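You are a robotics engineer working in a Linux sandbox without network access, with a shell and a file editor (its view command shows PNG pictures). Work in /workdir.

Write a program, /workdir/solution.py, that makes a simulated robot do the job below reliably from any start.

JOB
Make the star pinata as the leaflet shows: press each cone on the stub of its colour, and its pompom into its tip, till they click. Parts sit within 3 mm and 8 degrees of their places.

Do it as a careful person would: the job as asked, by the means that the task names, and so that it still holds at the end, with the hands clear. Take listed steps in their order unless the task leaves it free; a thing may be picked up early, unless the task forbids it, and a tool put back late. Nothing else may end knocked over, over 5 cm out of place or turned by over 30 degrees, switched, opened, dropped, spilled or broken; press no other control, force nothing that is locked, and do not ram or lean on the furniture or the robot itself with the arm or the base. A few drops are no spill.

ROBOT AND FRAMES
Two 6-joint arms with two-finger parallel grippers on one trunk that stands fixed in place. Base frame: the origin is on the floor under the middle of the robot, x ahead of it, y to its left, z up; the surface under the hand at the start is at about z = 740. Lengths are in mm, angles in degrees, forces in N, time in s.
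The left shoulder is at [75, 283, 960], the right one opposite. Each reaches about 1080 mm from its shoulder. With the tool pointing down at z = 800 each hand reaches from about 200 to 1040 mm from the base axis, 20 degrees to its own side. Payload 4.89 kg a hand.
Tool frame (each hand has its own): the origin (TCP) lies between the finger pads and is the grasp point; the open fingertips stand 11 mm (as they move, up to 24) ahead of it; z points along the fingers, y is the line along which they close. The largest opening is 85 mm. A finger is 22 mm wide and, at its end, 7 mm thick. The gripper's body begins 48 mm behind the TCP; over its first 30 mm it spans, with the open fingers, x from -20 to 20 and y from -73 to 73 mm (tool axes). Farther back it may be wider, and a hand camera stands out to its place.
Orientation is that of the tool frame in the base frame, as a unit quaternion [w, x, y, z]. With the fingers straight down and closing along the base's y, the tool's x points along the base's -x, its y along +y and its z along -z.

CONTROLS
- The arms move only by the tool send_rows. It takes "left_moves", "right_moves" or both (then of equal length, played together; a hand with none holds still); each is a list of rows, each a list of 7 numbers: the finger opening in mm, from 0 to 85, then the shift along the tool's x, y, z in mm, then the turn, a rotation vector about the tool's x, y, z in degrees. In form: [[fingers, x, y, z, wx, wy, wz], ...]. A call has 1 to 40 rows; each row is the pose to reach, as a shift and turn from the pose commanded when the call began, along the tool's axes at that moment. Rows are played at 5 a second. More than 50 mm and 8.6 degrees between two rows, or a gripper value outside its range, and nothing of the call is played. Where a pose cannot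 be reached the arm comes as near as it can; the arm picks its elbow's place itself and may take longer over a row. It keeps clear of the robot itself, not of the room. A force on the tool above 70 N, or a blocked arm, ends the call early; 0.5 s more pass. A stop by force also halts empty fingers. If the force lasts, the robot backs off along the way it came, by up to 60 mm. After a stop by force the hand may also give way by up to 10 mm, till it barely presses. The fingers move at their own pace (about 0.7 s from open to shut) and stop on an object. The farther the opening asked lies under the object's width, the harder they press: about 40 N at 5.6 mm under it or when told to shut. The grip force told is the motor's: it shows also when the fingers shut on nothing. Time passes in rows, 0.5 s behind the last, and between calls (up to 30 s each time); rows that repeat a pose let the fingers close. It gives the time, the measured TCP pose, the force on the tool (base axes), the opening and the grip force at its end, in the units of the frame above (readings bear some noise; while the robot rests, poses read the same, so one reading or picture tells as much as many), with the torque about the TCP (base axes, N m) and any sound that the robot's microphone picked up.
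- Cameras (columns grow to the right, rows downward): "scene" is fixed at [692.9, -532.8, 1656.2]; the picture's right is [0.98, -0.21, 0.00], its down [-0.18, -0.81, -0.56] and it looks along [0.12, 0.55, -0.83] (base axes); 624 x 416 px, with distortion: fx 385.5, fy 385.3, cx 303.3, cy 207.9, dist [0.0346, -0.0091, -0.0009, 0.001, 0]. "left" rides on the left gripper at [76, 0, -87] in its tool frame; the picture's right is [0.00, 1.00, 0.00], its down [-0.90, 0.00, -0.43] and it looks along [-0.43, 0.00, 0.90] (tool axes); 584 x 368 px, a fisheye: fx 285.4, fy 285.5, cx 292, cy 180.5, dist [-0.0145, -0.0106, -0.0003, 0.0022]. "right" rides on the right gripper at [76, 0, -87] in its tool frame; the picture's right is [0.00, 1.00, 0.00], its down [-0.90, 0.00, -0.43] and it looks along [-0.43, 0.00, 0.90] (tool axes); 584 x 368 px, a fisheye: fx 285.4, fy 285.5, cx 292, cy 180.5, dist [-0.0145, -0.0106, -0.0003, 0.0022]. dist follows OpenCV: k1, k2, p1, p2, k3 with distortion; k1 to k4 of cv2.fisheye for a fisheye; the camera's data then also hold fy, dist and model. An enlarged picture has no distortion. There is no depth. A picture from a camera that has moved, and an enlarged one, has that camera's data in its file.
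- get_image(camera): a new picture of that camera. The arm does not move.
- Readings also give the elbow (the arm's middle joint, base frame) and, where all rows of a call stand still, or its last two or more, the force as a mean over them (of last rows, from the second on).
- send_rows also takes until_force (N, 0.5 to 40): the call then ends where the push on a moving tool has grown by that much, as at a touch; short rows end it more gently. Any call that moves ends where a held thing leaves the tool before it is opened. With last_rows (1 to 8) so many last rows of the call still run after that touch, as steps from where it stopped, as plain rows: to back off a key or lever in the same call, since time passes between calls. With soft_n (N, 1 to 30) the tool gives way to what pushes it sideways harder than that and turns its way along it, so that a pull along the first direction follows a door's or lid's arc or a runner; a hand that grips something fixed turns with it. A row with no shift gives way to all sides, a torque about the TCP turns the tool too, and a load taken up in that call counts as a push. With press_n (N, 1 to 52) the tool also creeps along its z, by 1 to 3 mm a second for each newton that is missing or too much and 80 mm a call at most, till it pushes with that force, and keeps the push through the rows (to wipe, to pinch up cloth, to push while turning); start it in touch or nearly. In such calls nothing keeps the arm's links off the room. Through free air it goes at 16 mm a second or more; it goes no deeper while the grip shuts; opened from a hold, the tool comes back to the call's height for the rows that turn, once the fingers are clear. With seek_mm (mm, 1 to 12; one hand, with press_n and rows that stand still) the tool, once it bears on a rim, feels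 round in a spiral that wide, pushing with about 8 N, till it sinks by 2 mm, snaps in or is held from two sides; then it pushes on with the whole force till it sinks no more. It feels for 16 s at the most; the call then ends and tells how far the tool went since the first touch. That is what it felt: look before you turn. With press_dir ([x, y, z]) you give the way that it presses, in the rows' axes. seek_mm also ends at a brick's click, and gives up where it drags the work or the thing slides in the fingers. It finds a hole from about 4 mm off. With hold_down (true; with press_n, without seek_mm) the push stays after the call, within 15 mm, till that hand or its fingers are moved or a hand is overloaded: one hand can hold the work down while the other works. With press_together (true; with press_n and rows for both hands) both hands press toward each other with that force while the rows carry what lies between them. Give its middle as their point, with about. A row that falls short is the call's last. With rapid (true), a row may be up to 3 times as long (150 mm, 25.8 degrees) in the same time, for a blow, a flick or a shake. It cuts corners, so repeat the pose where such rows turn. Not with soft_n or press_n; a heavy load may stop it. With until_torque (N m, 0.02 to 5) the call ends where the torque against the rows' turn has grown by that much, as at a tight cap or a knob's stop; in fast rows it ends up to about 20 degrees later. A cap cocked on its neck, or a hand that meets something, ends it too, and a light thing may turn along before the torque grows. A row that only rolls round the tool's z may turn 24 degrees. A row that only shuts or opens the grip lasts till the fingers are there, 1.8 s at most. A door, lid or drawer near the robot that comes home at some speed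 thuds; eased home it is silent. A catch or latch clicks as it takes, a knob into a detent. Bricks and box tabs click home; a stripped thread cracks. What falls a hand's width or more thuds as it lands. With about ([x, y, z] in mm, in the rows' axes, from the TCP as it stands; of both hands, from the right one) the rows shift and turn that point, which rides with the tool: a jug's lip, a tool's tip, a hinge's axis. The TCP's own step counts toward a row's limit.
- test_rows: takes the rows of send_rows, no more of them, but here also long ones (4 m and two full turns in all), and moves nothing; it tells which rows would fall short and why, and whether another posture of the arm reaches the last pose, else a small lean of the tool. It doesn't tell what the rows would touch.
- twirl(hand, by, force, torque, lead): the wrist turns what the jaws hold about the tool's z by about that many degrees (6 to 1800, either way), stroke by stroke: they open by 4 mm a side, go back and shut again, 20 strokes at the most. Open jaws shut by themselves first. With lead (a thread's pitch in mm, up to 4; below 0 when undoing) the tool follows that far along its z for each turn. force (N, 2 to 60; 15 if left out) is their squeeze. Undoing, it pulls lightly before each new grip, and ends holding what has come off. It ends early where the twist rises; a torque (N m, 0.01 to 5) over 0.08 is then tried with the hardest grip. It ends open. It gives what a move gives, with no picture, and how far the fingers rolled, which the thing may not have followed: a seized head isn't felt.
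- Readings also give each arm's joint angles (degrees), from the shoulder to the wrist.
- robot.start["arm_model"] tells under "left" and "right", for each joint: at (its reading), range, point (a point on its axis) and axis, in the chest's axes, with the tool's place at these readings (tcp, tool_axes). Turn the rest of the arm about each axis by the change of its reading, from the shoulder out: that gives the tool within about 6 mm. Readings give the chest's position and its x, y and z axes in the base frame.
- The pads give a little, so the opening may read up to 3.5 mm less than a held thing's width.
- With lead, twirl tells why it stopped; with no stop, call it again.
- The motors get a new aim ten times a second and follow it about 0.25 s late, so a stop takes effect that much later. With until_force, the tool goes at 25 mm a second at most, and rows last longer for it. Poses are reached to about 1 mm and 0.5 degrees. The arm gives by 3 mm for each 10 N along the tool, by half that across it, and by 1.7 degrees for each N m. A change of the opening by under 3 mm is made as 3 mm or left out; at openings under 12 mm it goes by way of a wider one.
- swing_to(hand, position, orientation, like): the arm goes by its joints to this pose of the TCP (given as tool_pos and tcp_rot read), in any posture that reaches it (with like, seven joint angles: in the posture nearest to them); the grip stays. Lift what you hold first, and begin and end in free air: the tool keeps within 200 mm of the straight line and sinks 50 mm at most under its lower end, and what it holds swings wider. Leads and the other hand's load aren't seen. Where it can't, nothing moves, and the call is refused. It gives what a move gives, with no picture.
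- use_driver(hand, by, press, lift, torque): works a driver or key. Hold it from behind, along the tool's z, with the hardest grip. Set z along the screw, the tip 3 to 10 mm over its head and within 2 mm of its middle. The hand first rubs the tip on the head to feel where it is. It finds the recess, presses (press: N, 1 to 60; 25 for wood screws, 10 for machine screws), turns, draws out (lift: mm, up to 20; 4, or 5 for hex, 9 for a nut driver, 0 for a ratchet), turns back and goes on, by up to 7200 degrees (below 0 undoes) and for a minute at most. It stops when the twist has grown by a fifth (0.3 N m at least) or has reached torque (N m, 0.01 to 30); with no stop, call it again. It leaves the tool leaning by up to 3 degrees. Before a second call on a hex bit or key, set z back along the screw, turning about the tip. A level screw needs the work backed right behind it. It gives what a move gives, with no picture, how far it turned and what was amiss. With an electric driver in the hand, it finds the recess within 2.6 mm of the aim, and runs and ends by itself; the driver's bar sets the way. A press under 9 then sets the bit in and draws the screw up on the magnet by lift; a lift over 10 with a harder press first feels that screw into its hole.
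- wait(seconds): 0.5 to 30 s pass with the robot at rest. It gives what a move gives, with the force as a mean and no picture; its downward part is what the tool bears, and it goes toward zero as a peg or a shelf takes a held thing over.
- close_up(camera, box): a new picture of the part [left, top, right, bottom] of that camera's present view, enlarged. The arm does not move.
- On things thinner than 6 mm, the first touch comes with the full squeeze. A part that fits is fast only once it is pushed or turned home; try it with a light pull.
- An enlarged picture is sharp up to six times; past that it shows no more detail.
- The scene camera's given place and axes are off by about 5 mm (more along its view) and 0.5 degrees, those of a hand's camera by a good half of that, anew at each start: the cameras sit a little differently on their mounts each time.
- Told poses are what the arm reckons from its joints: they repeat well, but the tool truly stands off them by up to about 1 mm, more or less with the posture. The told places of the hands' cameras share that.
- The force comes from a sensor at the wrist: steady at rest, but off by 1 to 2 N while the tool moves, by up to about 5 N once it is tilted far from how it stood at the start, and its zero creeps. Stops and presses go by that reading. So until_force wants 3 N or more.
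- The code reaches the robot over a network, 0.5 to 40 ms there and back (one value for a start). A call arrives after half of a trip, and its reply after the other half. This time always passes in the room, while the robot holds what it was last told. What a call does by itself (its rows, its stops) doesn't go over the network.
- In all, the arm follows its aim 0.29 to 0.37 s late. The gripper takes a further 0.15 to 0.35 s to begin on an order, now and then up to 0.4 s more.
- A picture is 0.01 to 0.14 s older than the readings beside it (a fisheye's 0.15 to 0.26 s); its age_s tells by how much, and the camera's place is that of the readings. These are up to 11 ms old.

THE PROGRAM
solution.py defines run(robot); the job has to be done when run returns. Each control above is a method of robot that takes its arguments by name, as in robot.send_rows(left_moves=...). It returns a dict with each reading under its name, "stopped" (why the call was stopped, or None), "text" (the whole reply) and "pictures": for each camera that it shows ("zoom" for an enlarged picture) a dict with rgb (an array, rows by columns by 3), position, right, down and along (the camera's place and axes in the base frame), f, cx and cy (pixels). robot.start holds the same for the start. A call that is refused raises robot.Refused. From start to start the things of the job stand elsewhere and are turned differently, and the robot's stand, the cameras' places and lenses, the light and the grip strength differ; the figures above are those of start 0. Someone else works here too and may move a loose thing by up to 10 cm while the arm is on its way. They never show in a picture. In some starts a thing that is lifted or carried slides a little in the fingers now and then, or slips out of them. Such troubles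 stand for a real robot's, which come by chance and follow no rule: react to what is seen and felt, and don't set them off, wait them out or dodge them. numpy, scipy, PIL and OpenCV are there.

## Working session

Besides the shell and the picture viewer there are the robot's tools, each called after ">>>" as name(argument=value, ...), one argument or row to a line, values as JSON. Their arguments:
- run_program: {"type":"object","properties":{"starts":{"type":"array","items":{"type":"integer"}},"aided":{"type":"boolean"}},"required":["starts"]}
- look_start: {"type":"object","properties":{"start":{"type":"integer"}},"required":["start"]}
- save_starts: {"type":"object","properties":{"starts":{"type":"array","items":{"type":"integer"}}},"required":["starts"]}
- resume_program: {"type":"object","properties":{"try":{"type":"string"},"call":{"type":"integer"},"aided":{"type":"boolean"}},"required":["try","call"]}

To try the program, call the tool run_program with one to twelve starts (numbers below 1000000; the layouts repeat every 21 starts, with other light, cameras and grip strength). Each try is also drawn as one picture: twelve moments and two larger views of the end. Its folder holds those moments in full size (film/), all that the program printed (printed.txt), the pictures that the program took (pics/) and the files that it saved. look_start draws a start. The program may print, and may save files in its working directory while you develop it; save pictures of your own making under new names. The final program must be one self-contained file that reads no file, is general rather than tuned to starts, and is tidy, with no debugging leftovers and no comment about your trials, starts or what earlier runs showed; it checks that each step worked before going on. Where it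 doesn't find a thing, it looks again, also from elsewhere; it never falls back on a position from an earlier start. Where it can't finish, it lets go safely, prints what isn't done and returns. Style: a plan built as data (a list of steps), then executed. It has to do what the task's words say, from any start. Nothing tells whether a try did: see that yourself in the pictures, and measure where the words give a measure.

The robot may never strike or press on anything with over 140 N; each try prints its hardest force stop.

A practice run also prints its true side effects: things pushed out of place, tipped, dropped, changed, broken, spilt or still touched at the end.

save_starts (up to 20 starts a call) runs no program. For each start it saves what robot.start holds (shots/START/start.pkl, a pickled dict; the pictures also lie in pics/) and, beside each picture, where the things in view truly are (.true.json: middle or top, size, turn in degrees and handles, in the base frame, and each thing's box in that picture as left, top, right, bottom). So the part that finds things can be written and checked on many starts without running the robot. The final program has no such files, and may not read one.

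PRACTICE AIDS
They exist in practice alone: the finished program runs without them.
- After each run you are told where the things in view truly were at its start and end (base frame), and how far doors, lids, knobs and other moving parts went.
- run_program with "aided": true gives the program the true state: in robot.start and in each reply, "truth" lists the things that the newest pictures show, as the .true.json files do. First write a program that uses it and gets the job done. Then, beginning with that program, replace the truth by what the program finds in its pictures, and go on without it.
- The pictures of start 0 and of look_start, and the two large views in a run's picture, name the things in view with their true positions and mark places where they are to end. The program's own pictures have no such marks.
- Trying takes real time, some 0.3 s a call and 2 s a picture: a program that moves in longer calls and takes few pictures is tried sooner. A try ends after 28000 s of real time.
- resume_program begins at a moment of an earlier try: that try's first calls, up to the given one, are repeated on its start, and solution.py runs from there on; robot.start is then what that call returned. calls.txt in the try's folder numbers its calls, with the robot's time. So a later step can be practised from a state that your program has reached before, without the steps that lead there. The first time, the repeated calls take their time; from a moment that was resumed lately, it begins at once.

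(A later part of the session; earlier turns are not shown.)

```bash
cd /workdir && cat src/10_head.py && cat src/30_view.py
```

```text
"""Builds the star pinata.

For each part, the hand on its side is the worker and the other one the helper. The helper
turns the pot by its top till the part's joint faces the worker. The worker takes the part,
lines it up under both hands' cameras and slides it on. Then the helper backs the pot at the
opposite spike, and both push till the part clicks.  Lengths are in mm, angles in degrees.
"""
import copy
import itertools
import math
from collections import namedtuple

import cv2
import numpy as np
from scipy.optimize import least_squares
from scipy.spatial.transform import Rotation

# The leaflet's steps, in its order.
PLAN = [
    ("survey",),
    ("calibrate",),
    ("station", "cone"),
    ("fit", "cone", "orange"),
    ("fit", "cone", "blue"),
    ("fit", "cone", "green"),
    ("fit", "cone", "red"),
    ("fit", "cone", "purple"),
    ("fit", "cone", "pink"),
    ("fit", "cone", "yellow"),
    ("station", "pompom"),
    ("fit", "pompom", "orange"),
    ("fit", "pompom", "blue"),
    ("fit", "pompom", "red"),
    ("fit", "pompom", "purple"),
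    ("fit", "pompom", "pink"),
    ("fit", "pompom", "green"),
    ("fit", "pompom", "yellow"),
    ("inspect",),
]

# Hue, its tolerance and the least saturation of each colour.
COLOURS = {
    "orange": (21, 11, 0.64),
    "blue": (224, 17, 0.38),
    "red": (1, 13.5, 0.54),
    "purple": (271, 21, 0.32),
    "pink": (-29, 16, 0.42),
    "green": (124, 46, 0.30),
    "yellow": (48, 12, 0.56),
}
# Likewise in the shade, where the table's light tints them, with the range of brightness.
SHADES = [
    ("yellow", 32, 6, 0.74, 0.1, 0.65),
    ("blue", 230, 20, 0.3, 0.12, 0.7),
    ("blue", 226, 20, 0.55, 0.04, 0.2),
    ("purple", 298, 24, 0.4, 0.1, 0.5),
    ("purple", 288, 34, 0.55, 0.04, 0.2),
    ("pink", 345, 7, 0.55, 0.1, 0.55),
    ("green", 120, 40, 0.5, 0.04, 0.2),
]
RING = ["orange", "blue", "red", "purple", "pink", "green"]  # clockwise from above
TOP = "yellow"

# The kit. Profiles are (place along the axis, radius); a stub's count from the pot's middle.
TABLE = 740.0
POT_HEIGHT, POT_RADIUS, STUB_RISE = 89.3, 55.0, 25.2
FLANGE = [(50.6, 23.4), (58.1, 23.4)]
PLUG = [(58.1, 18.0), (68.6, 18.0), (75.1, 14.1)]
CONE = [(0.0, 22.4), (15.0, 22.2), (91.8, 7.15)]
BAND = (8.9, 18.8)  # where a cone is white
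BALL, FRINGE, BALL_FLAT, PEG_END, PEG_RADIUS = 13.5, 15.0, 12.2, 27.2, 2.4
BOARDS = {"cone": (220.0, 9.0), "pompom": (190.0, 22.0)}  # side and thickness
LEAFLET = (420.0, 297.0, 30.0)  # width, height and lean
SEAT = {"cone": FLANGE[1][0], "pompom": FLANGE[1][0] + CONE[-1][0] + BALL_FLAT}
OUTER_END = {"cone": CONE[-1][0], "pompom": BALL}
OVERLAP = {"cone": PLUG[-1][0] - PLUG[0][0], "pompom": PEG_END - BALL_FLAT}

PARTS = [(kind, colour) for kind in ("cone", "pompom") for colour in COLOURS]

# The work.
ATTEMPTS = 8  # at each step
SURVEYS = [[(730, 130), (730, 400)], [(810, 250), (620, 280)], [(650, 0), (660, 580)]]  # places to look down from
CALIBRATION = [(0, 58, 360, 0), (-40, 50, 250, -50), (0, 42, 230, 0), (40, 55, 280, 60)]  # azimuth, rise, distance, roll
PUSHES = (9, 16, 21, 25, 29, 33, 35, 35)  # forces in N with which a part is pressed, till it clicks
GIVE = 0.38  # how far an arm yields to each newton
SQUEEZE = {"cone": 4.3, "pompom": 10.0}  # how far under a part's width the fingers are sent: card caves in under a full grip
APPROACH, LIFT, RELEASE = 45.0, 40.0, 11.0  # way in to a grasp, way up from it, opening to let go
STANDOFF, CLEAR = 14.0, 40.0  # where a part first stops before its joint, and the helper's fingers behind the pot
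VIEWING = 80.0  # opening for a free view
SERVING = 100.0  # azimuth, towards the worker, of the stub that is served

UP = np.array([0.0, 0.0, 1.0])


class Trouble(Exception):
    """A step did not go as planned."""


# ------------------------------------------------------------------ geometry

class Pose(namedtuple("Pose", "p R")):
    """A place and three axes (the columns of R)."""

    @property
    def z(self):
        return self.R[:, 2]

    def apply(self, points):
        return np.asarray(points, float) @ self.R.T + self.p

    def times(self, other):
        return Pose(self.apply(other.p), self.R @ other.R)

    def inverse(self):
        return Pose(-self.p @ self.R, self.R.T)

    def shifted(self, by):
        return Pose(self.p + by, self.R)

    def backed(self, by):
        return self.shifted(-by * self.z)


def norm(v):
    return math.sqrt(np.dot(v, v))


def unit(v):
    return np.asarray(v, float) / max(norm(v), 1e-9)


def cross(a, b):
    return np.array([a[1] * b[2] - a[2] * b[1], a[2] * b[0] - a[0] * b[2], a[0] * b[1] - a[1] * b[0]])


def wrap(degrees):
    return (degrees + 180.0) % 360.0 - 180.0


def heading(azimuth, rise=0.0):
    a, e = math.radians(azimuth), math.radians(rise)
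    return np.array([math.cos(a) * math.cos(e), math.sin(a) * math.cos(e), math.sin(e)])


def azimuth_of(v):
    return math.degrees(math.atan2(v[1], v[0]))


def angle(a, b):
    return math.degrees(math.atan2(norm(cross(a, b)), float(np.dot(a, b))))


def spin(vector):
    """Rotation matrix of a rotation vector in degrees."""
    return cv2.Rodrigues(np.radians(np.asarray(vector, float)))[0]


def spin_of(R):
    return Rotation.from_matrix(R).as_rotvec(degrees=True)


def swing(a, b):
    """Rotation vector of the least turn that takes direction a to b."""
    return unit(cross(a, b)) * angle(a, b)


def frame(z, x=None):
    """Axes with the given z, and x as near to the given one as can be."""
    z = unit(z)
    if x is None or norm(cross(z, x)) < 1e-4:
        x = np.eye(3)[np.argmin(np.abs(z))]
    x = unit(x - z * np.dot(x, z))
    return np.column_stack([x, cross(z, x), z])


def revolve(profile, count=40):
    turn = np.linspace(0, 2 * np.pi, count, endpoint=False)
    return np.vstack([np.c_[r * np.cos(turn), r * np.sin(turn), np.full(count, s)] for s, r in profile])


def sphere(count):
    """Evenly spread unit vectors."""
    z, turn = np.linspace(-1, 1, 2 * count + 1)[1::2], np.arange(count) * math.pi * (3 - math.sqrt(5))
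    return np.c_[np.sqrt(1 - z * z) * np.cos(turn), np.sqrt(1 - z * z) * np.sin(turn), z]


def cone_radius(s):
    return float(np.interp(s, *zip(*CONE)))


def pot_pose(x, y, yaw):
    """The pot stands upright; its x axis points to the first stub of the ring."""
    return Pose(np.array([x, y, TABLE + POT_HEIGHT]), spin([0, 0, yaw]))


def upright(pot):
    """A pot's measured pose, set straight on the table."""
    return pot_pose(pot.p[0], pot.p[1], azimuth_of(pot.R[:, 0]))


def stub_pose(colour, out=0.0):
    """A frame on a stub's axis, in the pot's frame; z points outward."""
    axis = UP if colour == TOP else heading(-60 * RING.index(colour), STUB_RISE)
    return Pose(axis * out, frame(axis, UP))


BALL_PROFILE = [(FRINGE * math.sin(t), FRINGE * math.cos(t)) for t in np.linspace(-0.95, 1.3, 14)]
PEG_PROFILE = [(-PEG_END, 1.3), (4.0 - PEG_END, PEG_RADIUS), (-BALL_FLAT, PEG_RADIUS)]
DIRECTIONS = sphere(6000)
OUTLINE = {"cone": revolve(CONE), "pompom": revolve(BALL_PROFILE, 28), "ball": sphere(400) * FRINGE}
PEG = revolve(PEG_PROFILE, 20)
STUB = revolve([(s - SEAT["cone"], r) for s, r in FLANGE + PLUG], 20)  # in the frame of its cone
TAKER = {"cone": STUB, "pompom": revolve([(65.0, cone_radius(65.0)), CONE[-1]], 20)}  # what takes a part, likewise
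SEAMS = [revolve([(s, cone_radius(s)), (s + way, cone_radius(s + way))]) for s, way in zip(BAND, (-1, 1))]

# A convex piece of a body; or a seam: a ring where the colour ends, followed by a ring on its coloured side.
Piece = namedtuple("Piece", "points colour seam", defaults=[False])


def part_pieces(kind, colour):
    """The pieces of a cone, a pompom or just its ball; a peg has no colour of its own."""
    extras = {"cone": [Piece(seam, colour, True) for seam in SEAMS], "pompom": [Piece(PEG, None)], "ball": []}
    return [Piece(OUTLINE[kind], colour)] + extras[kind]


def pot_pieces(fitted):
    """The coloured pieces of the pot with the parts that it bears."""
    pieces = []
    for colour in COLOURS:
        pieces.append(Piece(stub_pose(colour).apply(revolve(FLANGE)), colour))
        if ("cone", colour) not in fitted:
            pieces.append(Piece(stub_pose(colour).apply(revolve(PLUG)), colour))
    for kind, colour in fitted:
        pieces.append(Piece(stub_pose(colour, SEAT[kind]).apply(OUTLINE[kind]), colour))
    return pieces


# ------------------------------------------------------------------ pictures

def camera_pose(picture):
    axes = np.array([picture["right"], picture["down"], picture["along"]], float).T
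    return Pose(np.array(picture["position"], float), Rotation.from_matrix(axes).as_matrix())


class View:
    """An enlarged picture with its camera and a colour label for each pixel."""

    def __init__(self, picture, side, mount_error):
        self.side, self.told = side, camera_pose(picture)
        self.f, self.centre = float(picture["f"]), np.array([picture["cx"], picture["cy"]], float)
        self.correct(mount_error)
        self.rgb = np.asarray(picture["rgb"], np.float32) / 255
        self.hidden = np.zeros(self.rgb.shape[:2], np.uint8)
        self.hands = np.zeros_like(self.hidden)  # where a hand may be
        hue, saturation, value = cv2.split(cv2.cvtColor(cv2.GaussianBlur(self.rgb, (0, 0), 0.8), cv2.COLOR_RGB2HSV))
        masks = {colour: (np.abs(wrap(hue - h)) < width) & (saturation > least) & (value > 0.1)
                 for colour, (h, width, least) in COLOURS.items()}
        for colour, h, width, least, darkest, lightest in SHADES:
            masks[colour] |= (np.abs(hue - h) < width) & (saturation > least) & (value > darkest) & (value < lightest)
        masks["tan"] = (np.abs(hue - 27) < 16) & (saturation > 0.2) & (value > 0.15)
        masks["wood"] = masks["tan"] & ~masks["orange"] & ~masks["yellow"]
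        masks["white"] = (saturation < 0.2) & (value > 0.8 * np.median(value))
        self.mask = {name: mask.astype(np.uint8) for name, mask in masks.items()}
        drab = ~np.any(list(masks.values()), 0) | (value < 0.18) | masks["wood"] & (value < 0.5 * np.median(value))
        self.drab = cv2.dilate(cv2.erode(drab.astype(np.uint8), np.ones((5, 5))), np.ones((9, 9)))  # what may be a hand

    def correct(self, error):
        self.camera = self.told.times(Pose(np.array(error[:3], float), spin(error[3:])))

    def project(self, points):
        v = (points - self.camera.p) @ self.camera.R
        return v[..., :2] / np.maximum(v[..., 2:], 5.0) * self.f + self.centre

    def rays(self, pixels):
        pixels = np.asarray(pixels, float)
        v = np.concatenate([(pixels - self.centre) / self.f, np.ones(pixels.shape[:-1] + (1,))], -1)
        return v @ self.camera.R.T / np.linalg.norm(v, axis=-1, keepdims=True)

    def on_level(self, pixels, z):
        rays = self.rays(pixels)
        return self.camera.p + rays * (z - self.camera.p[2]) / np.minimum(rays[..., 2:], -1e-3)

    def scale(self, point):
        """Pixels to the mm at a point."""
        return self.f / max((point - self.camera.p) @ self.camera.z, 5.0)

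    def sample(self, image, pixels, outside=0.0):
        grid = np.asarray(pixels, np.float32)
        flat = grid.reshape(-1, grid.shape[-2], 2)
        blocks = [cv2.remap(image, flat[i:i + 30000], None, cv2.INTER_LINEAR, borderValue=[outside] * 3)
                  for i in range(0, len(flat), 30000)]
        return np.concatenate(blocks).reshape(grid.shape[:-1] + image.shape[2:])

    def sees(self, points):
        pixels = np.atleast_2d(self.project(points))
        return self.sample(self.hidden, pixels, 1) == 0

    def paint(self, points, canvas=None):
        """The filled outline of a convex body."""
        canvas = np.zeros_like(self.hidden) if canvas is None else canvas
        pixels = np.clip(self.project(points), -20000, 20000).astype(np.float32)
        cv2.fillConvexPoly(canvas, np.round(cv2.convexHull(pixels) * 4).astype(np.int32), 1, shift=2)
        return canvas

    def without(self, bodies):
        """The same view with these convex bodies marked as hiding what lies behind them."""
        view = copy.copy(self)
        view.hidden = self.hidden.copy()
        for points in bodies:
            if ((points - self.camera.p) @ self.camera.z).min() > 10:
                self.paint(points, view.hidden)
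        return view

    def hide(self, pose, boxes):
        """Marks what a hand covers: the drab pixels within its boxes."""
        corners = [pose.apply(list(itertools.product(*zip(np.subtract(lo, 2), np.add(hi, 2))))) for lo, hi, _ in boxes]
        self.hands |= self.without(corners).hidden
        self.hidden |= self.hands & self.drab

    def facing(self, ring, least):
        """The sides of a ring that face the camera, as indices of their two ends."""
        outward, sight = ring - ring.mean(0), self.camera.p - ring
        first = np.flatnonzero((outward * sight).sum(1) > least * norm(outward[0]) * norm(sight[0]))
        return first, (first + 1) % len(ring)

    def edges(self, pieces, index, reach):
        """Finds the picture's edges across the outline of one piece.

        Gives for each edge two of the piece's points with the share between them, the
        outline's normal, and the edge's pixel. A piece without a colour takes any edge.
        """
        points, colour, seam = pieces[index]
        pixels = self.project(points)
        if seam:
            hull, follow = self.facing(points[:len(points) // 2], 0.3)
            inner = pixels[hull + len(points) // 2]
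        else:
            hull = cv2.convexHull(pixels.astype(np.float32), returnPoints=False)[:, 0]
            follow, inner = np.roll(hull, -1), pixels.mean(0)
        if len(hull) < 3 or np.ptp(pixels, axis=0).max() > 4000:
            return None
        run = pixels[follow] - pixels[hull]
        length = np.maximum(np.linalg.norm(run, axis=1), 1e-6)
        start = np.r_[0, np.cumsum(length)]
        along = np.arange(0, start[-1], np.clip(start[-1] / 150, 2.5, 8.0))
        k = np.searchsorted(start, along, "right") - 1
        share = (along - start[k]) / length[k]
        spot = pixels[hull[k]] + run[k] * share[:, None]
        normal = np.c_[run[k, 1], -run[k, 0]] / length[k, None]
        normal *= np.sign(((pixels[hull] - inner)[k] * normal).sum(1))[:, None]

        cover = self.hidden.copy()
        for other in pieces[:index] + pieces[index + 1:]:
            if other.colour and colour in (other.colour, None) and not (seam or other.seam):
                self.paint(other.points, cover)
        free = self.sample(cover, spot + 1.5 * normal, 1) == 0
        reach = max(2.0, round(reach * self.scale(points.mean(0))))
        shade = round(3 * self.scale(points.mean(0)))  # a shaded rim may lose its colour this far in
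        offset = np.arange(-reach - 4 - shade, reach + 4.1, 0.5)
        line = spot[:, None] + normal[:, None] * offset[None, :, None]
        profile = self.sample(self.rgb, line)
        slope = np.linalg.norm(profile[:, 4:] - profile[:, :-4], axis=2) ** 2
        slope = np.pad(slope, ((0, 0), (2, 2)))
        if colour is None:
            score = np.sqrt(slope) / (profile.mean((1, 2))[:, None] + 0.05) / 0.12
            nearness = 1 - 0.5 * (offset / reach) ** 2
        else:
            inside = self.sample(self.mask[colour].astype(np.float32), line, 0.5)
            last = np.maximum.accumulate(np.where(inside > 0.9, np.arange(len(offset)), -len(offset)), 1)
            tint = np.take_along_axis(profile, np.maximum(last, 0)[..., None], 1)
            alike = np.linalg.norm(profile - tint, axis=2) < np.minimum(0.1, 0.35 * np.linalg.norm(tint, axis=2))
            inside[alike & (np.arange(len(offset)) - last < 2 * shade)] = 1
            inside[self.sample(self.hidden, line) > 0] = 0.5
            score = cv2.filter2D(inside, -1, np.r_[np.ones(7), 0, -np.ones(7)][None] / 7)
            nearness = 1 - 0.15 * np.abs(offset) / reach
        best = np.argmax((score * nearness)[:, 8 + 2 * shade:-8], 1) + 8 + 2 * shade
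        good = free & (score[np.arange(len(best)), best] > 0.75)
        window = best[:, None] + np.arange(-5, 6)
        weight = np.take_along_axis(slope, window, 1)
        weight = np.maximum(weight - 0.3 * weight.max(1, keepdims=True), 0) + 1e-12
        edge = spot + normal * ((weight * offset[window]).sum(1) / weight.sum(1))[:, None]
        if not good.any():
            return None
        return hull[k][good], follow[k][good], share[good], normal[good], edge[good]


def fit_outlines(views, bodies, place, spread, reaches):
    """Moves bodies till their outlines lie on the pictures' edges.

    bodies are lists of pieces; place(x) gives their poses (and may correct the cameras).
    The result x is held near zero with the given spread; the reaches (mm) narrow the search in turn.
    """
    spread = np.asarray(spread, float)
    x = np.zeros(len(spread))
    for reach in reaches:
        poses, found = place(x), []
        pieces = [piece._replace(points=pose.apply(piece.points)) for pose, body in zip(poses, bodies) for piece in body]
        for b, body in enumerate(bodies):
            for view in views:
                rows = []
                for i, (points, _, _) in enumerate(body, sum(map(len, bodies[:b]))):
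                    hit = view.edges(pieces, i, reach)
                    if hit:
                        first, second, share, normal, edge = hit
                        rows.append(np.c_[points[first] + (points[second] - points[first]) * share[:, None],
                                          normal, edge])
                if rows:
                    rows = np.vstack(rows)
                    found.append((b, view, rows, view.scale(poses[b].apply(rows[:, :3].mean(0)))))

        def residuals(x):
            poses = place(x)
            gaps = [((view.project(poses[b].apply(rows[:, :3])) - rows[:, 5:]) * rows[:, 3:5]).sum(1) / scale
                    for b, view, rows, scale in found]
            gap = np.concatenate(gaps + [np.zeros(0)]) / max(0.25, reach / 4)
            return np.r_[0.5 * np.sign(gap) * np.sqrt(np.log1p(gap ** 2)), x / spread]

        x = least_squares(residuals, x, x_scale=spread, max_nfev=8).x
    return x


def nudged(pose, x):
    """The pose shifted by x[:3] and leant by x[3:5] about its own x and y."""
    return Pose(pose.p + x[:3], pose.R @ spin([x[3], x[4], 0]))


def slid(pot, x):
    """The pot shifted on the table by x[:2] and turned by x[2]."""
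    return Pose(pot.p + [x[0], x[1], 0], spin([0, 0, x[2]]) @ pot.R)


def likeness(views, pieces, pose):
    """How well the first piece's colour fills its outline, but for its band, and ends there: 0 to 1; None if unseen."""
    points, colour, scores = pose.apply(pieces[0].points), pieces[0].colour, []
    rings = [pose.apply(piece.points[:len(piece.points) // 2]) for piece in pieces if piece.seam]
    for view in views:
        if ((points - view.camera.p) @ view.camera.z).min() < 30:
            continue
        hull = cv2.convexHull(view.project(points).astype(np.float32))[:, 0]
        rim = math.ceil(5 * view.scale(points[0]))
        low = np.maximum(np.floor(hull.min(0)).astype(int) - rim, 0)
        high = np.minimum(np.ceil(hull.max(0)).astype(int) + rim + 1, view.hidden.shape[::-1])
        if (high <= low).any():
            continue
        window = np.s_[low[1]:high[1], low[0]:high[0]]
        corners = np.round((hull - low) * 4).astype(np.int32)
        shape = cv2.fillConvexPoly(np.zeros_like(view.hidden[window]), corners, 1, shift=2)
        around = cv2.polylines(shape.copy(), [corners], True, 1, 2 * rim, shift=2) > shape
        for piece in pieces[1:]:
            if piece.colour and not piece.seam:
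                around &= view.paint(pose.apply(piece.points))[window] == 0
        band = np.zeros_like(shape)
        if rings:
            first, second = view.facing(rings[0], 0.0)
            lower, upper = np.round((view.project(np.array(rings)) - low) * 4).astype(np.int32)
            cv2.fillPoly(band, list(np.stack([lower[first], lower[second], upper[second], upper[first]], 1)), 1, shift=2)
        shown, tinted = view.hidden[window] == 0, view.mask[colour][window] > 0
        inside = shown & (shape > 0)
        if inside.sum() > 0.3 * cv2.contourArea(hull):
            scores.append((inside & (tinted ^ (band > 0))).sum() / (inside.sum() + (around & shown & tinted).sum()))
    return float(np.mean(scores)) if scores else None
```

```bash
cd /workdir && cat src/50_plan.py
```

```text
# ------------------------------------------------------------------ planning

class World:
    """What is known of the things on the table. A part is named (kind, colour)."""

    def __init__(self):
        self.pot, self.fitted, self.loose = None, [], {}
        self.boards, self.leaflet, self.table = {}, None, None
        self.failed = []  # tool poses of grasps that were blocked or came up empty
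        self.blind = []  # places of parts, each with a direction from which the part could not be made out

    def seat(self, part):
        """The pose of a part that is home."""
        return self.pot.times(stub_pose(part[1], SEAT[part[0]]))

    def joint(self, part):
        """Where a part first meets what takes it."""
        seat = self.seat(part)
        return seat.p + seat.z * (OVERLAP["cone"] if part[0] == "cone" else -BALL_FLAT)

    def ground(self, point):
        """The level of what lies under a point."""
        return max([TABLE] + [pose.p[2] for kind, pose in self.boards.items()
                              if np.abs(pose.inverse().apply(point)[:2]).max() < BOARDS[kind][0] / 2])

    def ledges(self, point):
        """The tops of the boards that are high enough to hide a pompom at this point."""
        corners = np.array(list(itertools.product((-1, 1), (-1, 1), [0])))
        return [pose.apply(corners * (BOARDS[kind][0] / 2 + 2)) for kind, pose in self.boards.items()
                if pose.p[2] > self.ground(point) + BALL]

    def inland(self, point):
        """How far a point lies inside the table's edge."""
        return cv2.pointPolygonTest(self.table, (float(point[0]), float(point[1])), True)

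    def peril(self, point):
        """From 0 to 1, how readily a part that falls from this point bounces off the table."""
        return math.exp(-max(self.inland(point), 0) / (8 + 0.2 * max(point[2] - TABLE, 0)))

    def blindness(self, point, way):
        """The cost of looking at a part once more from a direction that has not shown it."""
        return sum(1.5 for place, other in self.blind if norm(place - point) < 15 and angle(way, other) < 20)

    def solids(self, skip=(), hands=(), floor=TABLE):
        solids = Solids(floor)
        if self.pot and "pot" not in skip:
            solids.add_pot(self.pot, [part for part in self.fitted if part not in skip])
        for part, pose in self.loose.items():
            if part not in skip:
                solids.add_part(part[0], pose)
        for kind, pose in self.boards.items():
            side, thickness = BOARDS[kind]
            solids.boxes.append((pose.backed(thickness / 2), np.array([side, side, thickness]) / 2))
        if self.leaflet:
            solids.boxes.append(self.leaflet)
        for hand in hands:
            solids.balls += hand.bulk(hand.pose)
        return solids

    def covers(self):
        """Convex bodies that stand in the way of a look for loose parts."""
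        bodies = [piece.points * 1.06 for piece in pot_pieces(self.fitted)]
        bodies += [sphere(100) * (POT_RADIUS + 5), revolve([(-POT_HEIGHT, POT_RADIUS + 2), (-50.0, 25.0)])]
        bodies = [self.pot.apply(points) for points in bodies]
        if self.leaflet:
            pose, half = self.leaflet
            bodies.append(pose.apply(list(itertools.product(*zip(-half, half)))))
        return bodies


def within_reach(arm, pose):
    """The pose, drawn towards the arm's base as far as it takes to reach it."""
    inward = unit((arm.base - pose.p) * [1, 1, 0])
    return next((pose.shifted(inward * by) for by in range(0, 301, 20) if arm.reaches(pose.shifted(inward * by))), None)


def rest_pose(hand):
    return Pose(np.array([500.0, 400.0 * hand.arm.side, 1100.0]), frame(-UP, heading(180)))


def room_at(hand, solids, poses, gap, least=0.0, slack=0.0):
    """The least clearance of hand and arm at the poses, or the first one under least; -inf out of reach."""
    room = math.inf
    for pose in poses:
        room = min(room, solids.clearance(hand.balls(pose, gap)) if hand.arm.reaches(pose, slack) else -math.inf)
        if room < least:
            break
    return room


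def find_route(world, hand, goal, opening, margin):
    """Poses to pass on a clear way to the goal, the goal included; None if there is none."""
    start, gaps, solids = hand.pose, {round(hand.gap), round(opening)}, world.solids(hands=[hand.rig.other(hand)])

    def room(pose, gap):
        return solids.clearance(hand.balls(pose, gap, hand.load)) if hand.arm.reaches(pose, 4.0) else -math.inf

    ends, known, costs = {gap: [(pose.p, room(pose, gap)) for pose in (start, goal)] for gap in gaps}, {}, {}

    def needed(pose, gap):
        """Near its ends a way may be as tight as they are."""
        return min(margin, *(max(min(tight - 1.5, 0.6 * tight), -30) + 0.12 * norm(pose.p - p) for p, tight in ends[gap]))

    def clear(a, b):
        if (id(a), id(b)) not in known:
            at, count = hand.arm.path(a, b, 20.0, 8.0)
            poses = map(at, np.linspace(0, 1, count + 1)[1:])
            known[id(a), id(b)] = all(room(pose, gap) > needed(pose, gap) for pose in poses for gap in gaps)
        return known[id(a), id(b)]

    def raised(pose, height):
        return pose if pose.p[2] > height - 20 else within_reach(hand.arm, Pose(np.r_[pose.p[:2], height], pose.R))

    def cost(a, b):
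        """The rows from a to b; with a load, those near the table's edge count many times."""
        if (id(a), id(b)) not in costs:
            peril = np.mean([world.peril(p) for p in np.linspace(a.p, b.p, 9)[1::2]]) if hand.load else 0.0
            costs[id(a), id(b)] = (5 + hand.arm.path(a, b, 42.0, 7.5)[1]) * (1 + 25 * peril)
        return costs[id(a), id(b)]

    def way_out(pose):
        ways = [-pose.z, UP] + [heading(azimuth, 25) for azimuth in range(0, 360, 45)]
        return pose.shifted(70 * max(ways, key=lambda way: sum(min(room(pose.shifted(by * way), gap), by) / by
                                                               for by in (10, 30, 70) for gap in gaps)))

    routes, rest = [[]], rest_pose(hand)
    if hand.load and norm(goal.p - start.p) > 80 and world.inland(start.p) < 130:
        for azimuth, by, rise in itertools.product((0, 45, -45), (50, 100), (0, 35, 70)):
            inward = start.shifted(by * heading(azimuth) + rise * UP)
            routes += [[inward], [inward, raised(inward, goal.p[2])], [inward, raised(inward, goal.p[2] + 60)]]
    elif clear(start, goal):
        return [goal]
    leave, arrive = way_out(start), way_out(goal)
    for height in (900, 960, 1020, 1080, 1140):
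        up, down = raised(start, height), raised(goal, height)
        routes += [[up], [down], [up, down], [leave, down], [up, arrive], [up, rest, down],
                   [leave, raised(leave, height), down], [leave, raised(leave, height), raised(arrive, height), arrive],
                   hand.way_back + [down], hand.way_back + [raised(arrive, height), arrive]]
    routes = [[pose for pose, before in zip(route, [start] + route) if pose is not before and pose is not goal] + [goal]
              for route in routes + [[leave], [arrive], [leave, arrive], hand.way_back + [arrive]] if all(route)]
    if hand.load:  # what is carried stays over the table
        routes = [route for route in routes if min(pose.p[0] for pose in route) > min(start.p[0], goal.p[0]) - 50]
    routes.sort(key=lambda route: sum(map(cost, [start] + route, route)))
    return next((route for route in routes if all(map(clear, [start] + route, route))), None)


def viewpoints(hand, target, wishes, solids, rolls=(0, 45, -45, 90, -90, 135, -135)):
    """Tool poses, best first, for a look at the target; wishes are (cost, direction, distance)."""
    now, toward = hand.pose, unit((hand.arm.base - target) * [1, 1, 0]) - 0.5 * UP
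    options = []
    for cost, direction, distance in wishes:
        hindrance = max(0.0, 16 - solids.distance(target + np.outer(np.arange(40, distance, 10), direction)).min()) / 8
        for roll in rolls:
            pose = hand.aim(target, direction, distance, spin(direction * roll) @ toward)
            if hand.arm.reaches(pose):
                effort = abs(hand.arm.roll(pose) - hand.arm.roll(now)) + angle(pose.z, now.z) + norm(pose.p - now.p) / 6
                options.append((cost + hindrance + effort / 250, pose))
    ranked = (pose for _, pose in sorted(options, key=lambda option: option[0]))
    return (pose for pose in ranked if room_at(hand, solids, [pose], hand.gap) > 20)


def load_pose(tool, pose):
    """A part's pose in the tool frame, with its free roll set so that its x faces the hand."""
    held = tool.inverse().times(pose)
    return Pose(held.p, frame(held.z, -UP - [0.01, 0, 0]))


def pinched_width(kind, load):
    """The width at which the pads meet a part that has this pose in the tool frame."""
    if kind == "pompom":
        return 2 * BALL
    pad = np.array(list(itertools.product(np.linspace(-11, 11, 23), [load.p[1]], fingertip(40) - np.arange(38))))
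    x, y, s = load.inverse().apply(pad).T
    return 2 * math.sqrt(max(0.0, (np.interp(s, *zip(*CONE), left=0.0, right=0.0) ** 2 - x * x - y * y).max()))


def usual_sight(part, hand):
    """The direction from which the other hand best sees this one set a part on."""
    azimuth, rise = (225, 25) if part[1] == TOP else (SERVING + 90, 38)
    return heading(hand.arm.side * azimuth, rise)


def lack_of_depth(first, second):
    """The cost of two lines of sight that are too alike to tell a place in depth."""
    return max(0, abs(angle(first, second) - 90) - 35) / 25


def setting_pose(world, part, load, hand, width, least, near=None):
    """(cost, tool pose with the load at its seat) that leaves the least room and lets both cameras see; or None.

    With near, an earlier choice, small corrections stay small.
    """
    kind, seat, joint = part[0], world.seat(part), world.joint(part)
    if pinched_width(kind, load) > 2 * cone_radius(15 + 1.5 * least):
        return None  # fingers on a cone's collar slide under the push; on its taper they wedge
    solids, usual = world.solids(), usual_sight(part, hand)
    sight = joint + seat.z * (80 if kind == "cone" else 20) + np.outer(np.arange(8, 140, 4.0), usual)
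    options, best = [], None
    turns = np.arange(-180, 180, 10) + (azimuth_of(seat.R.T @ near.times(load).R[:, 0]) if near else 0)
    for turn in turns:
        tool = Pose(seat.p, seat.R @ spin([0, 0, turn])).times(load.inverse())
        if tool.z[2] < -0.05 and hand.arm.reaches(tool, 3.0 - least):
            joints, own = hand.arm.joints(tool), tool.times(hand.mount).p - joint
            cost = angle(tool.z, -UP) / 120 + abs(joints[5]) / 400 + abs(joints[4] - 90) / 150 + hand.arm.strain(tool) / 2
            cost += lack_of_depth(own, usual) + (kind == "pompom") * max(0, 55 - angle(own, seat.z)) / 25
            options.append((cost + (norm(spin_of(near.R.T @ tool.R)) / 25 if near else 0), tool))
    for cost, tool in sorted(options, key=lambda option: option[0]):
        if best and cost > best[0]:
            break
        outside = tool.shifted(seat.z * (OVERLAP[kind] + STANDOFF))
        backs = (25,) if near and norm(spin_of(near.R.T @ tool.R)) < 15 else (25, 50)
        room = room_at(hand, solids, [tool, outside, *map(tool.backed, backs)], width + RELEASE, least, 5.0)
        if room > least and solids.clearance(placed(hand_balls(width), tool)) > least - 0.5:
            skin = outside.apply(hand_balls(width)[::3, :3])
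            cost += max(0, 6 - room) / 10 + max(0, 8 - np.linalg.norm(skin[:, None] - sight, axis=2).min()) / 6
            best = (cost, tool) if not best or cost < best[0] else best
    return best


Grasp = namedtuple("Grasp", "cost tool opening width direct")


def grasp_options(kind, pose):
    """Ways to pinch a part across its axis: (cost, tool pose, opening, width at the pads, the way's name)."""
    axis, down = pose.z, frame(pose.z, -UP)[:, 0]
    upright = angle(axis, UP) < 25
    rolls = range(-180, 180, 15) if upright else (0, 10, -10, 20, -20, 32, -32, 45, -45)
    # A spot is (place on the axis, its way ahead of the tool's origin, its way off the pads' middle, cost).
    if kind == "cone":
        leans, easiest = ((28, 36, 45, 60), 36) if upright else ((50, 60, 68, 76, 85, 95, 105, 120), 76)
        spots = ((38, 12, 0, 0.0), (38, 17, 0, 0.3), (52, 17, 0, 0.7), (52, 20, 0, 1.2), (14, 14, 0, 0.2))
        twists, margins = (180,) if upright else (0, 180), ((7.0, 0.0), (4.0, 0.5))
    else:
        leans, easiest = ((0, 14, 28), 28) if upright else ((40, 53, 66, 80, 95, 110), 66)
        spots = ((0, 15.5, 0, 0.0), (0, 18.5, 0, 0.3), (0, 20, 0, 0.8), (0, 19, 4.5, 1.4), (0, 19, -4.5, 1.4), (0, 22, 0, 2.8))
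        twists = (180, 0) if upright else (180, 168, -168, 155, -155, 135, -135, 110, -110, 90, -90, 60, -60, 25, -25, 0)
        margins = ((5.0, 0.0), (3.0, 0.5))
    for lean, roll in itertools.product(leans, rolls):
        side, c, s = spin(axis * roll) @ down, math.cos(math.radians(lean)), math.sin(math.radians(lean))
        plain = frame(side * s - axis * c, axis * s + side * c)
        tilt = angle(plain[:, 2], -UP)
        for twist in twists if tilt < 60 else ():
            axes = plain @ spin([0, 0, twist])
            cost = abs(lean - easiest) / 60 + tilt / 100 + min(abs(wrap(twist - twists[0])) / 50, 0.6)
            cost += 0 if upright else abs(roll) / 50
            if kind == "cone":  # seen along its axis, a cone mirrors the table and loses its colour
                cost += max(0, 38 - angle(axes @ EYE, axis)) / 25
            for (place, ahead, off, spot_cost), (margin, tight_cost) in itertools.product(spots, margins):
                width = 2 * (cone_radius(place - 11) if kind == "cone" else BALL)
                tool = Pose(pose.p + axis * place - axes @ [off, 0, ahead], axes)
                yield cost + spot_cost + tight_cost, tool, width + 2 * margin, width, (lean, twist, place, ahead, off)


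def choose_grasp(world, part, pose, hand, to_set=False, steady=False):
    """The best clear grasp; if the part is to be set on, a grasp is direct that allows it."""
    solids, itself = world.solids(skip=[part], hands=[hand.rig.other(hand)]), Solids(-math.inf)
    itself.add_part(part[0], pose)
    now, turns, settings, options, best = hand.pose, {}, {}, [], None
    for cost, tool, *rest in grasp_options(part[0], pose):
        if id(tool.R) not in turns:
            turns[id(tool.R)] = angle(tool.z, now.z) + abs(hand.arm.roll(tool) - hand.arm.roll(now))
        cost += sum(1.5 for other in world.failed if norm(other.p - tool.p) < 12 and abs(other.R[:, 1] @ tool.R[:, 1]) > 0.9)
        cost += world.blindness(pose.p, tool.backed(APPROACH).apply(EYE) - pose.p) if world.blind else 0
        options.append((cost + turns[id(tool.R)] / (60 if steady else 900), tool, *rest))
    for cost, tool, opening, width, way in sorted(options, key=lambda option: option[0]):
        if best and cost > best.cost:
            break
        fingers = placed(hand_balls(opening), tool)
        if solids.clearance(fingers[fingers[:, 3] == 0]) < 1.5 or itself.clearance(fingers) < 1.5:
            continue
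        poses = [tool.backed(by) for by in (0, 12, 30, APPROACH)]
        room = min(room_at(hand, solids, poses, opening), room_at(hand, solids, [tool, tool.shifted(LIFT * UP)], width - 2),
                   itself.clearance(placed(hand_balls(width), tool)) + 4)
        if room < 1.5:
            continue
        cost += 0.3 * max(0, 4 - room) + 0.1 * max(0, 7 - room_at(hand, solids, poses[:1], opening))
        cost += 0 if steady else hand.arm.strain(tool) / 2
        if to_set and way not in settings and (not best or cost < best.cost):
            settings[way] = setting_pose(world, part, load_pose(tool, pose), hand, width - 2, 3.0)
        cost += 0 if not to_set else settings[way][0] if settings.get(way) else 3.0
        if not best or cost < best.cost:
            best = Grasp(cost, tool, opening, width, bool(settings.get(way)))
    return best


def lifting_path(world, hand):
    """Tool poses that lift the hand's load; one that lies under or in its neighbour is first drawn out."""
    solids, tool = world.solids(floor=-math.inf), hand.pose

    def snags(way):
        shifts = [way * share for share in (0.3, 0.6, 1)] + [way + UP * by for by in (8, 16, 24)]
        return sum(max(0, -1 - solids.clearance(hand.balls(tool.shifted(shift), hand.gap, hand.load))) for shift in shifts)

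    way = min([8 * UP] + [30 * heading(azimuth, 8) for azimuth in range(0, 360, 20)], key=lambda way: snags(way) + norm(way) / 4)
    return tool.shifted(way), tool.shifted(way + UP * (LIFT - way[2]))


def landing_poses(world, hand, worker):
    """Tool poses, best first, that lay the held part on a free spot in the worker's easy reach."""
    (kind, _), load = hand.load
    around, solids = world.solids(floor=-math.inf), world.solids(hands=[hand.rig.other(hand)])
    spots = np.array(list(itertools.product(np.arange(640, 960, 20.0), np.arange(-600, 601, 20.0), [TABLE + 15])))
    free = around.distance(spots) - (60 if kind == "cone" else 28)
    far = np.linalg.norm((spots - worker.arm.base)[:, :2], axis=1)
    off = worker.arm.side * (spots[:, 1] - world.pot.p[1])
    inland = np.array([world.inland(spot) for spot in spots])
    costs = (np.maximum(0, 40 - free) / 20 + np.maximum(0, far - 780) / 50 + np.maximum(0, 230 - off) / 40
             + np.maximum(0, 120 - inland) / 30 + np.linalg.norm(spots - hand.pose.p, axis=1) / 500)
    rests = [(-11.0, 46.0), (90.0, 0.0)] if kind == "cone" else [(24.0, 0.0), (0.0, 0.0), (-20.0, 0.0), (60.0, 0.0)]
    turns, options = list(itertools.product(range(-180, 180, 30), range(-90, 91, 15))), []

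    def lowered(pose, balls, gap):
        return pose.shifted(UP * (TABLE + gap - (pose.apply(balls[:, :3])[:, 2] - balls[:, 3]).min()))

    for index in [i for i in np.argsort(costs) if free[i] > 12 and inland[i] > 70][:6]:
        home = azimuth_of(worker.arm.base - spots[index]) + (0 if kind == "cone" else 180)
        for (order, (rise, middle)), (azimuth, roll) in itertools.product(enumerate(rests), turns):
            axis = heading(home + azimuth, rise)
            pose = Pose(spots[index] - axis * middle, frame(axis, UP + 1e-2 * heading(home + azimuth + 180)) @ spin([0, 0, roll]))
            tool = lowered(pose, part_balls(kind), 1.0).times(load.inverse())
            if angle(tool.z, -UP) < 55:
                options.append((costs[index] + 0.6 * order + angle(tool.z, -UP) / 60 + max(0, abs(azimuth) - 60) / 90, tool))
        for azimuth in range(0, 360, 45):  # if nothing else will do, the fingers point straight down
            tool = Pose(spots[index], frame(-UP, heading(azimuth)))
            options.append((costs[index] + 9, lowered(tool, np.vstack([hand_balls(0), placed(part_balls(kind), load)]), 2.5)))
    ranked = (tool for _, tool in sorted(options, key=lambda option: option[0]))
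    return (tool for tool in ranked
            if room_at(hand, solids, [tool, tool.backed(APPROACH), tool.shifted(LIFT * UP)], hand.gap + RELEASE) > 1.5)


def choose_station(world, kind, hands):
    """Where the pot serves best: in both hands' reach and away from the parts of this kind."""
    pot = world.pot.p
    others, leaflet = world.solids(skip=["pot"], floor=-math.inf), Solids(-math.inf)
    leaflet.boxes = [world.leaflet] if world.leaflet else []
    waiting = [pose.p + pose.z * 40 * (kind == "cone") for part, pose in world.loose.items() if part[0] == kind]

    def room(points):
        return np.minimum(others.distance(points - UP * (POT_HEIGHT - 5)) - POT_RADIUS, others.distance(points) - 90)

    spots = np.array(list(itertools.product(np.arange(660, 860, 10.0), np.arange(-200, 201, 10.0), [pot[2]])))
    apart = np.linalg.norm((spots[:, None] - np.reshape(waiting, (-1, 3)))[..., :2], axis=2).min(1, initial=math.inf)
    costs = (np.maximum(0, 250 - apart) + 1.2 * np.abs(spots[:, 0] - 750) + 0.15 * np.linalg.norm(spots - pot, axis=1)
             + 2 * np.maximum(0, 35 - room(spots)) + 3 * np.maximum(0, 220 - leaflet.distance(spots + 60 * UP)))
    for spot in spots[np.argsort(costs)]:
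        above = Pose(np.r_[spot[:2], pot[2] + 215], frame(-UP, heading(180)))
        way = room(np.linspace(pot, spot, 12))
        if (way[-1] > 10 and way.min() > min(6, way[0] - 1) and world.inland(spot) > POT_RADIUS + 25
                and all(hand.arm.reaches(above) for hand in hands)):
            return spot
    return None


def pot_grip(world, azimuth=180.0, lean=0.0):
    """(tool pose, width, way down) for a hold on the top stub or its cone; camera and lean are towards the azimuth."""
    if ("cone", TOP) in world.fitted:
        height, width, way = SEAT["cone"] + 27, 2 * cone_radius(27), 70.0
    else:
        height, width, way = FLANGE[1][0] + 1.5 + lean / 5, 2 * PLUG[0][1], 40.0
    tips = Pose(world.pot.p + UP * height, frame(-UP, heading(azimuth)) @ spin([0, -lean, 0]))
    return tips.backed(fingertip(width)), width, way


def pot_path(pot, place, turn, tool):
    """Tool poses that slide the held pot to a place and turn it by so many degrees."""
    count = max(2, math.ceil(max(norm(place - pot.p) / 18, abs(turn) / 7.5)))
    grip = pot.inverse().times(tool)
    return [slid(pot, np.r_[(place - pot.p)[:2], turn] * t).times(grip) for t in eased(count)]


def follows(arm, poses):
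    """Whether the arm reaches all poses without its last joint passing its stop."""
    return all(map(arm.reaches, poses)) and np.abs(np.diff([arm.roll(pose) for pose in poses])).max(initial=0) < 60


def pot_hold(world, arm, place, turn, now=None):
    """The most upright hold, as (azimuth, lean), for sliding and turning the pot so; or None. Now is the present one."""
    azimuths = [azimuth_of(now.R[:, 0])] if now else []
    azimuths += [180 - turn / 2 + aside for aside in (0, 30, -30, 60, -60, 90, -90)]
    for lean, azimuth in itertools.product((0, 12, 24), azimuths):
        tool, _, way = pot_grip(world, azimuth, lean)
        path = [tool] + pot_path(world.pot, place, turn, tool)
        if follows(arm, [path[0].shifted(way * UP), *path, path[-1].shifted(way * UP)]):
            return azimuth, lean
    return None


def backing_pose(world, part, helper, worker):
    """The tool pose at which the shut fingers touch the end of the spike opposite the part's; or None."""
    colour = RING[(RING.index(part[1]) + 3) % 6]
    length = max([PLUG[-1][0]] + [SEAT[kind] + OUTER_END[kind] for kind in SEAT if (kind, colour) in world.fitted])
    end, solids = world.pot.times(stub_pose(colour, length + fingertip(0))), world.solids(hands=[worker])
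    poses = [helper.arm.rolled(end.p, -end.z, roll) for roll in range(-150, 151, 15)]
    poses.sort(key=lambda pose: abs(helper.arm.roll(pose) - helper.arm.roll(helper.pose)))
    return next((pose for pose in poses if helper.arm.reaches(pose.backed(-GIVE * max(PUSHES)))
                 and room_at(helper, solids, [pose.backed(by) for by in (12, CLEAR)], 0) > 9), None)


def watching_wishes(world, hand, used):
    """From where the other hand best sees this one's load at its joint: from the side, and not as it did before."""
    part = hand.load[0]
    axis, own, usual = world.seat(part).z, hand.pose.times(hand.mount).p - world.joint(part), usual_sight(part, hand)
    ways = [heading(azimuth_of(usual) + aside, rise) for aside in range(0, 360, 15) for rise in (14, 26, 38, 50, 62)]
    return [(angle(way, usual) / 60 + lack_of_depth(own, way) + 2 * sum(angle(way, other) < 20 for other in used)
             + 10 * max(0, hand.arm.side * way[1]) + (distance - 260) / 200, way, distance)  # each arm keeps to its side
            for way in ways if abs(way @ axis) < 0.5 for distance in (260, 310)]


def finding_wishes(kind, pose, arm):
    """From where a loose part is best seen: from well above, and a cone from its side."""
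    home, nearest = azimuth_of(arm.base - pose.p), 250 if kind == "cone" else 200
    ways = [(abs(aside) / 150 + abs(rise - 58) / 60, heading(home + aside, rise))
            for aside in range(-90, 91, 30) for rise in (58, 75)]
    return [(cost + farther / 150 + (kind == "cone") * abs(way @ pose.z), way, nearest + farther)
            for cost, way in ways for farther in (0, 70, 150)]
```

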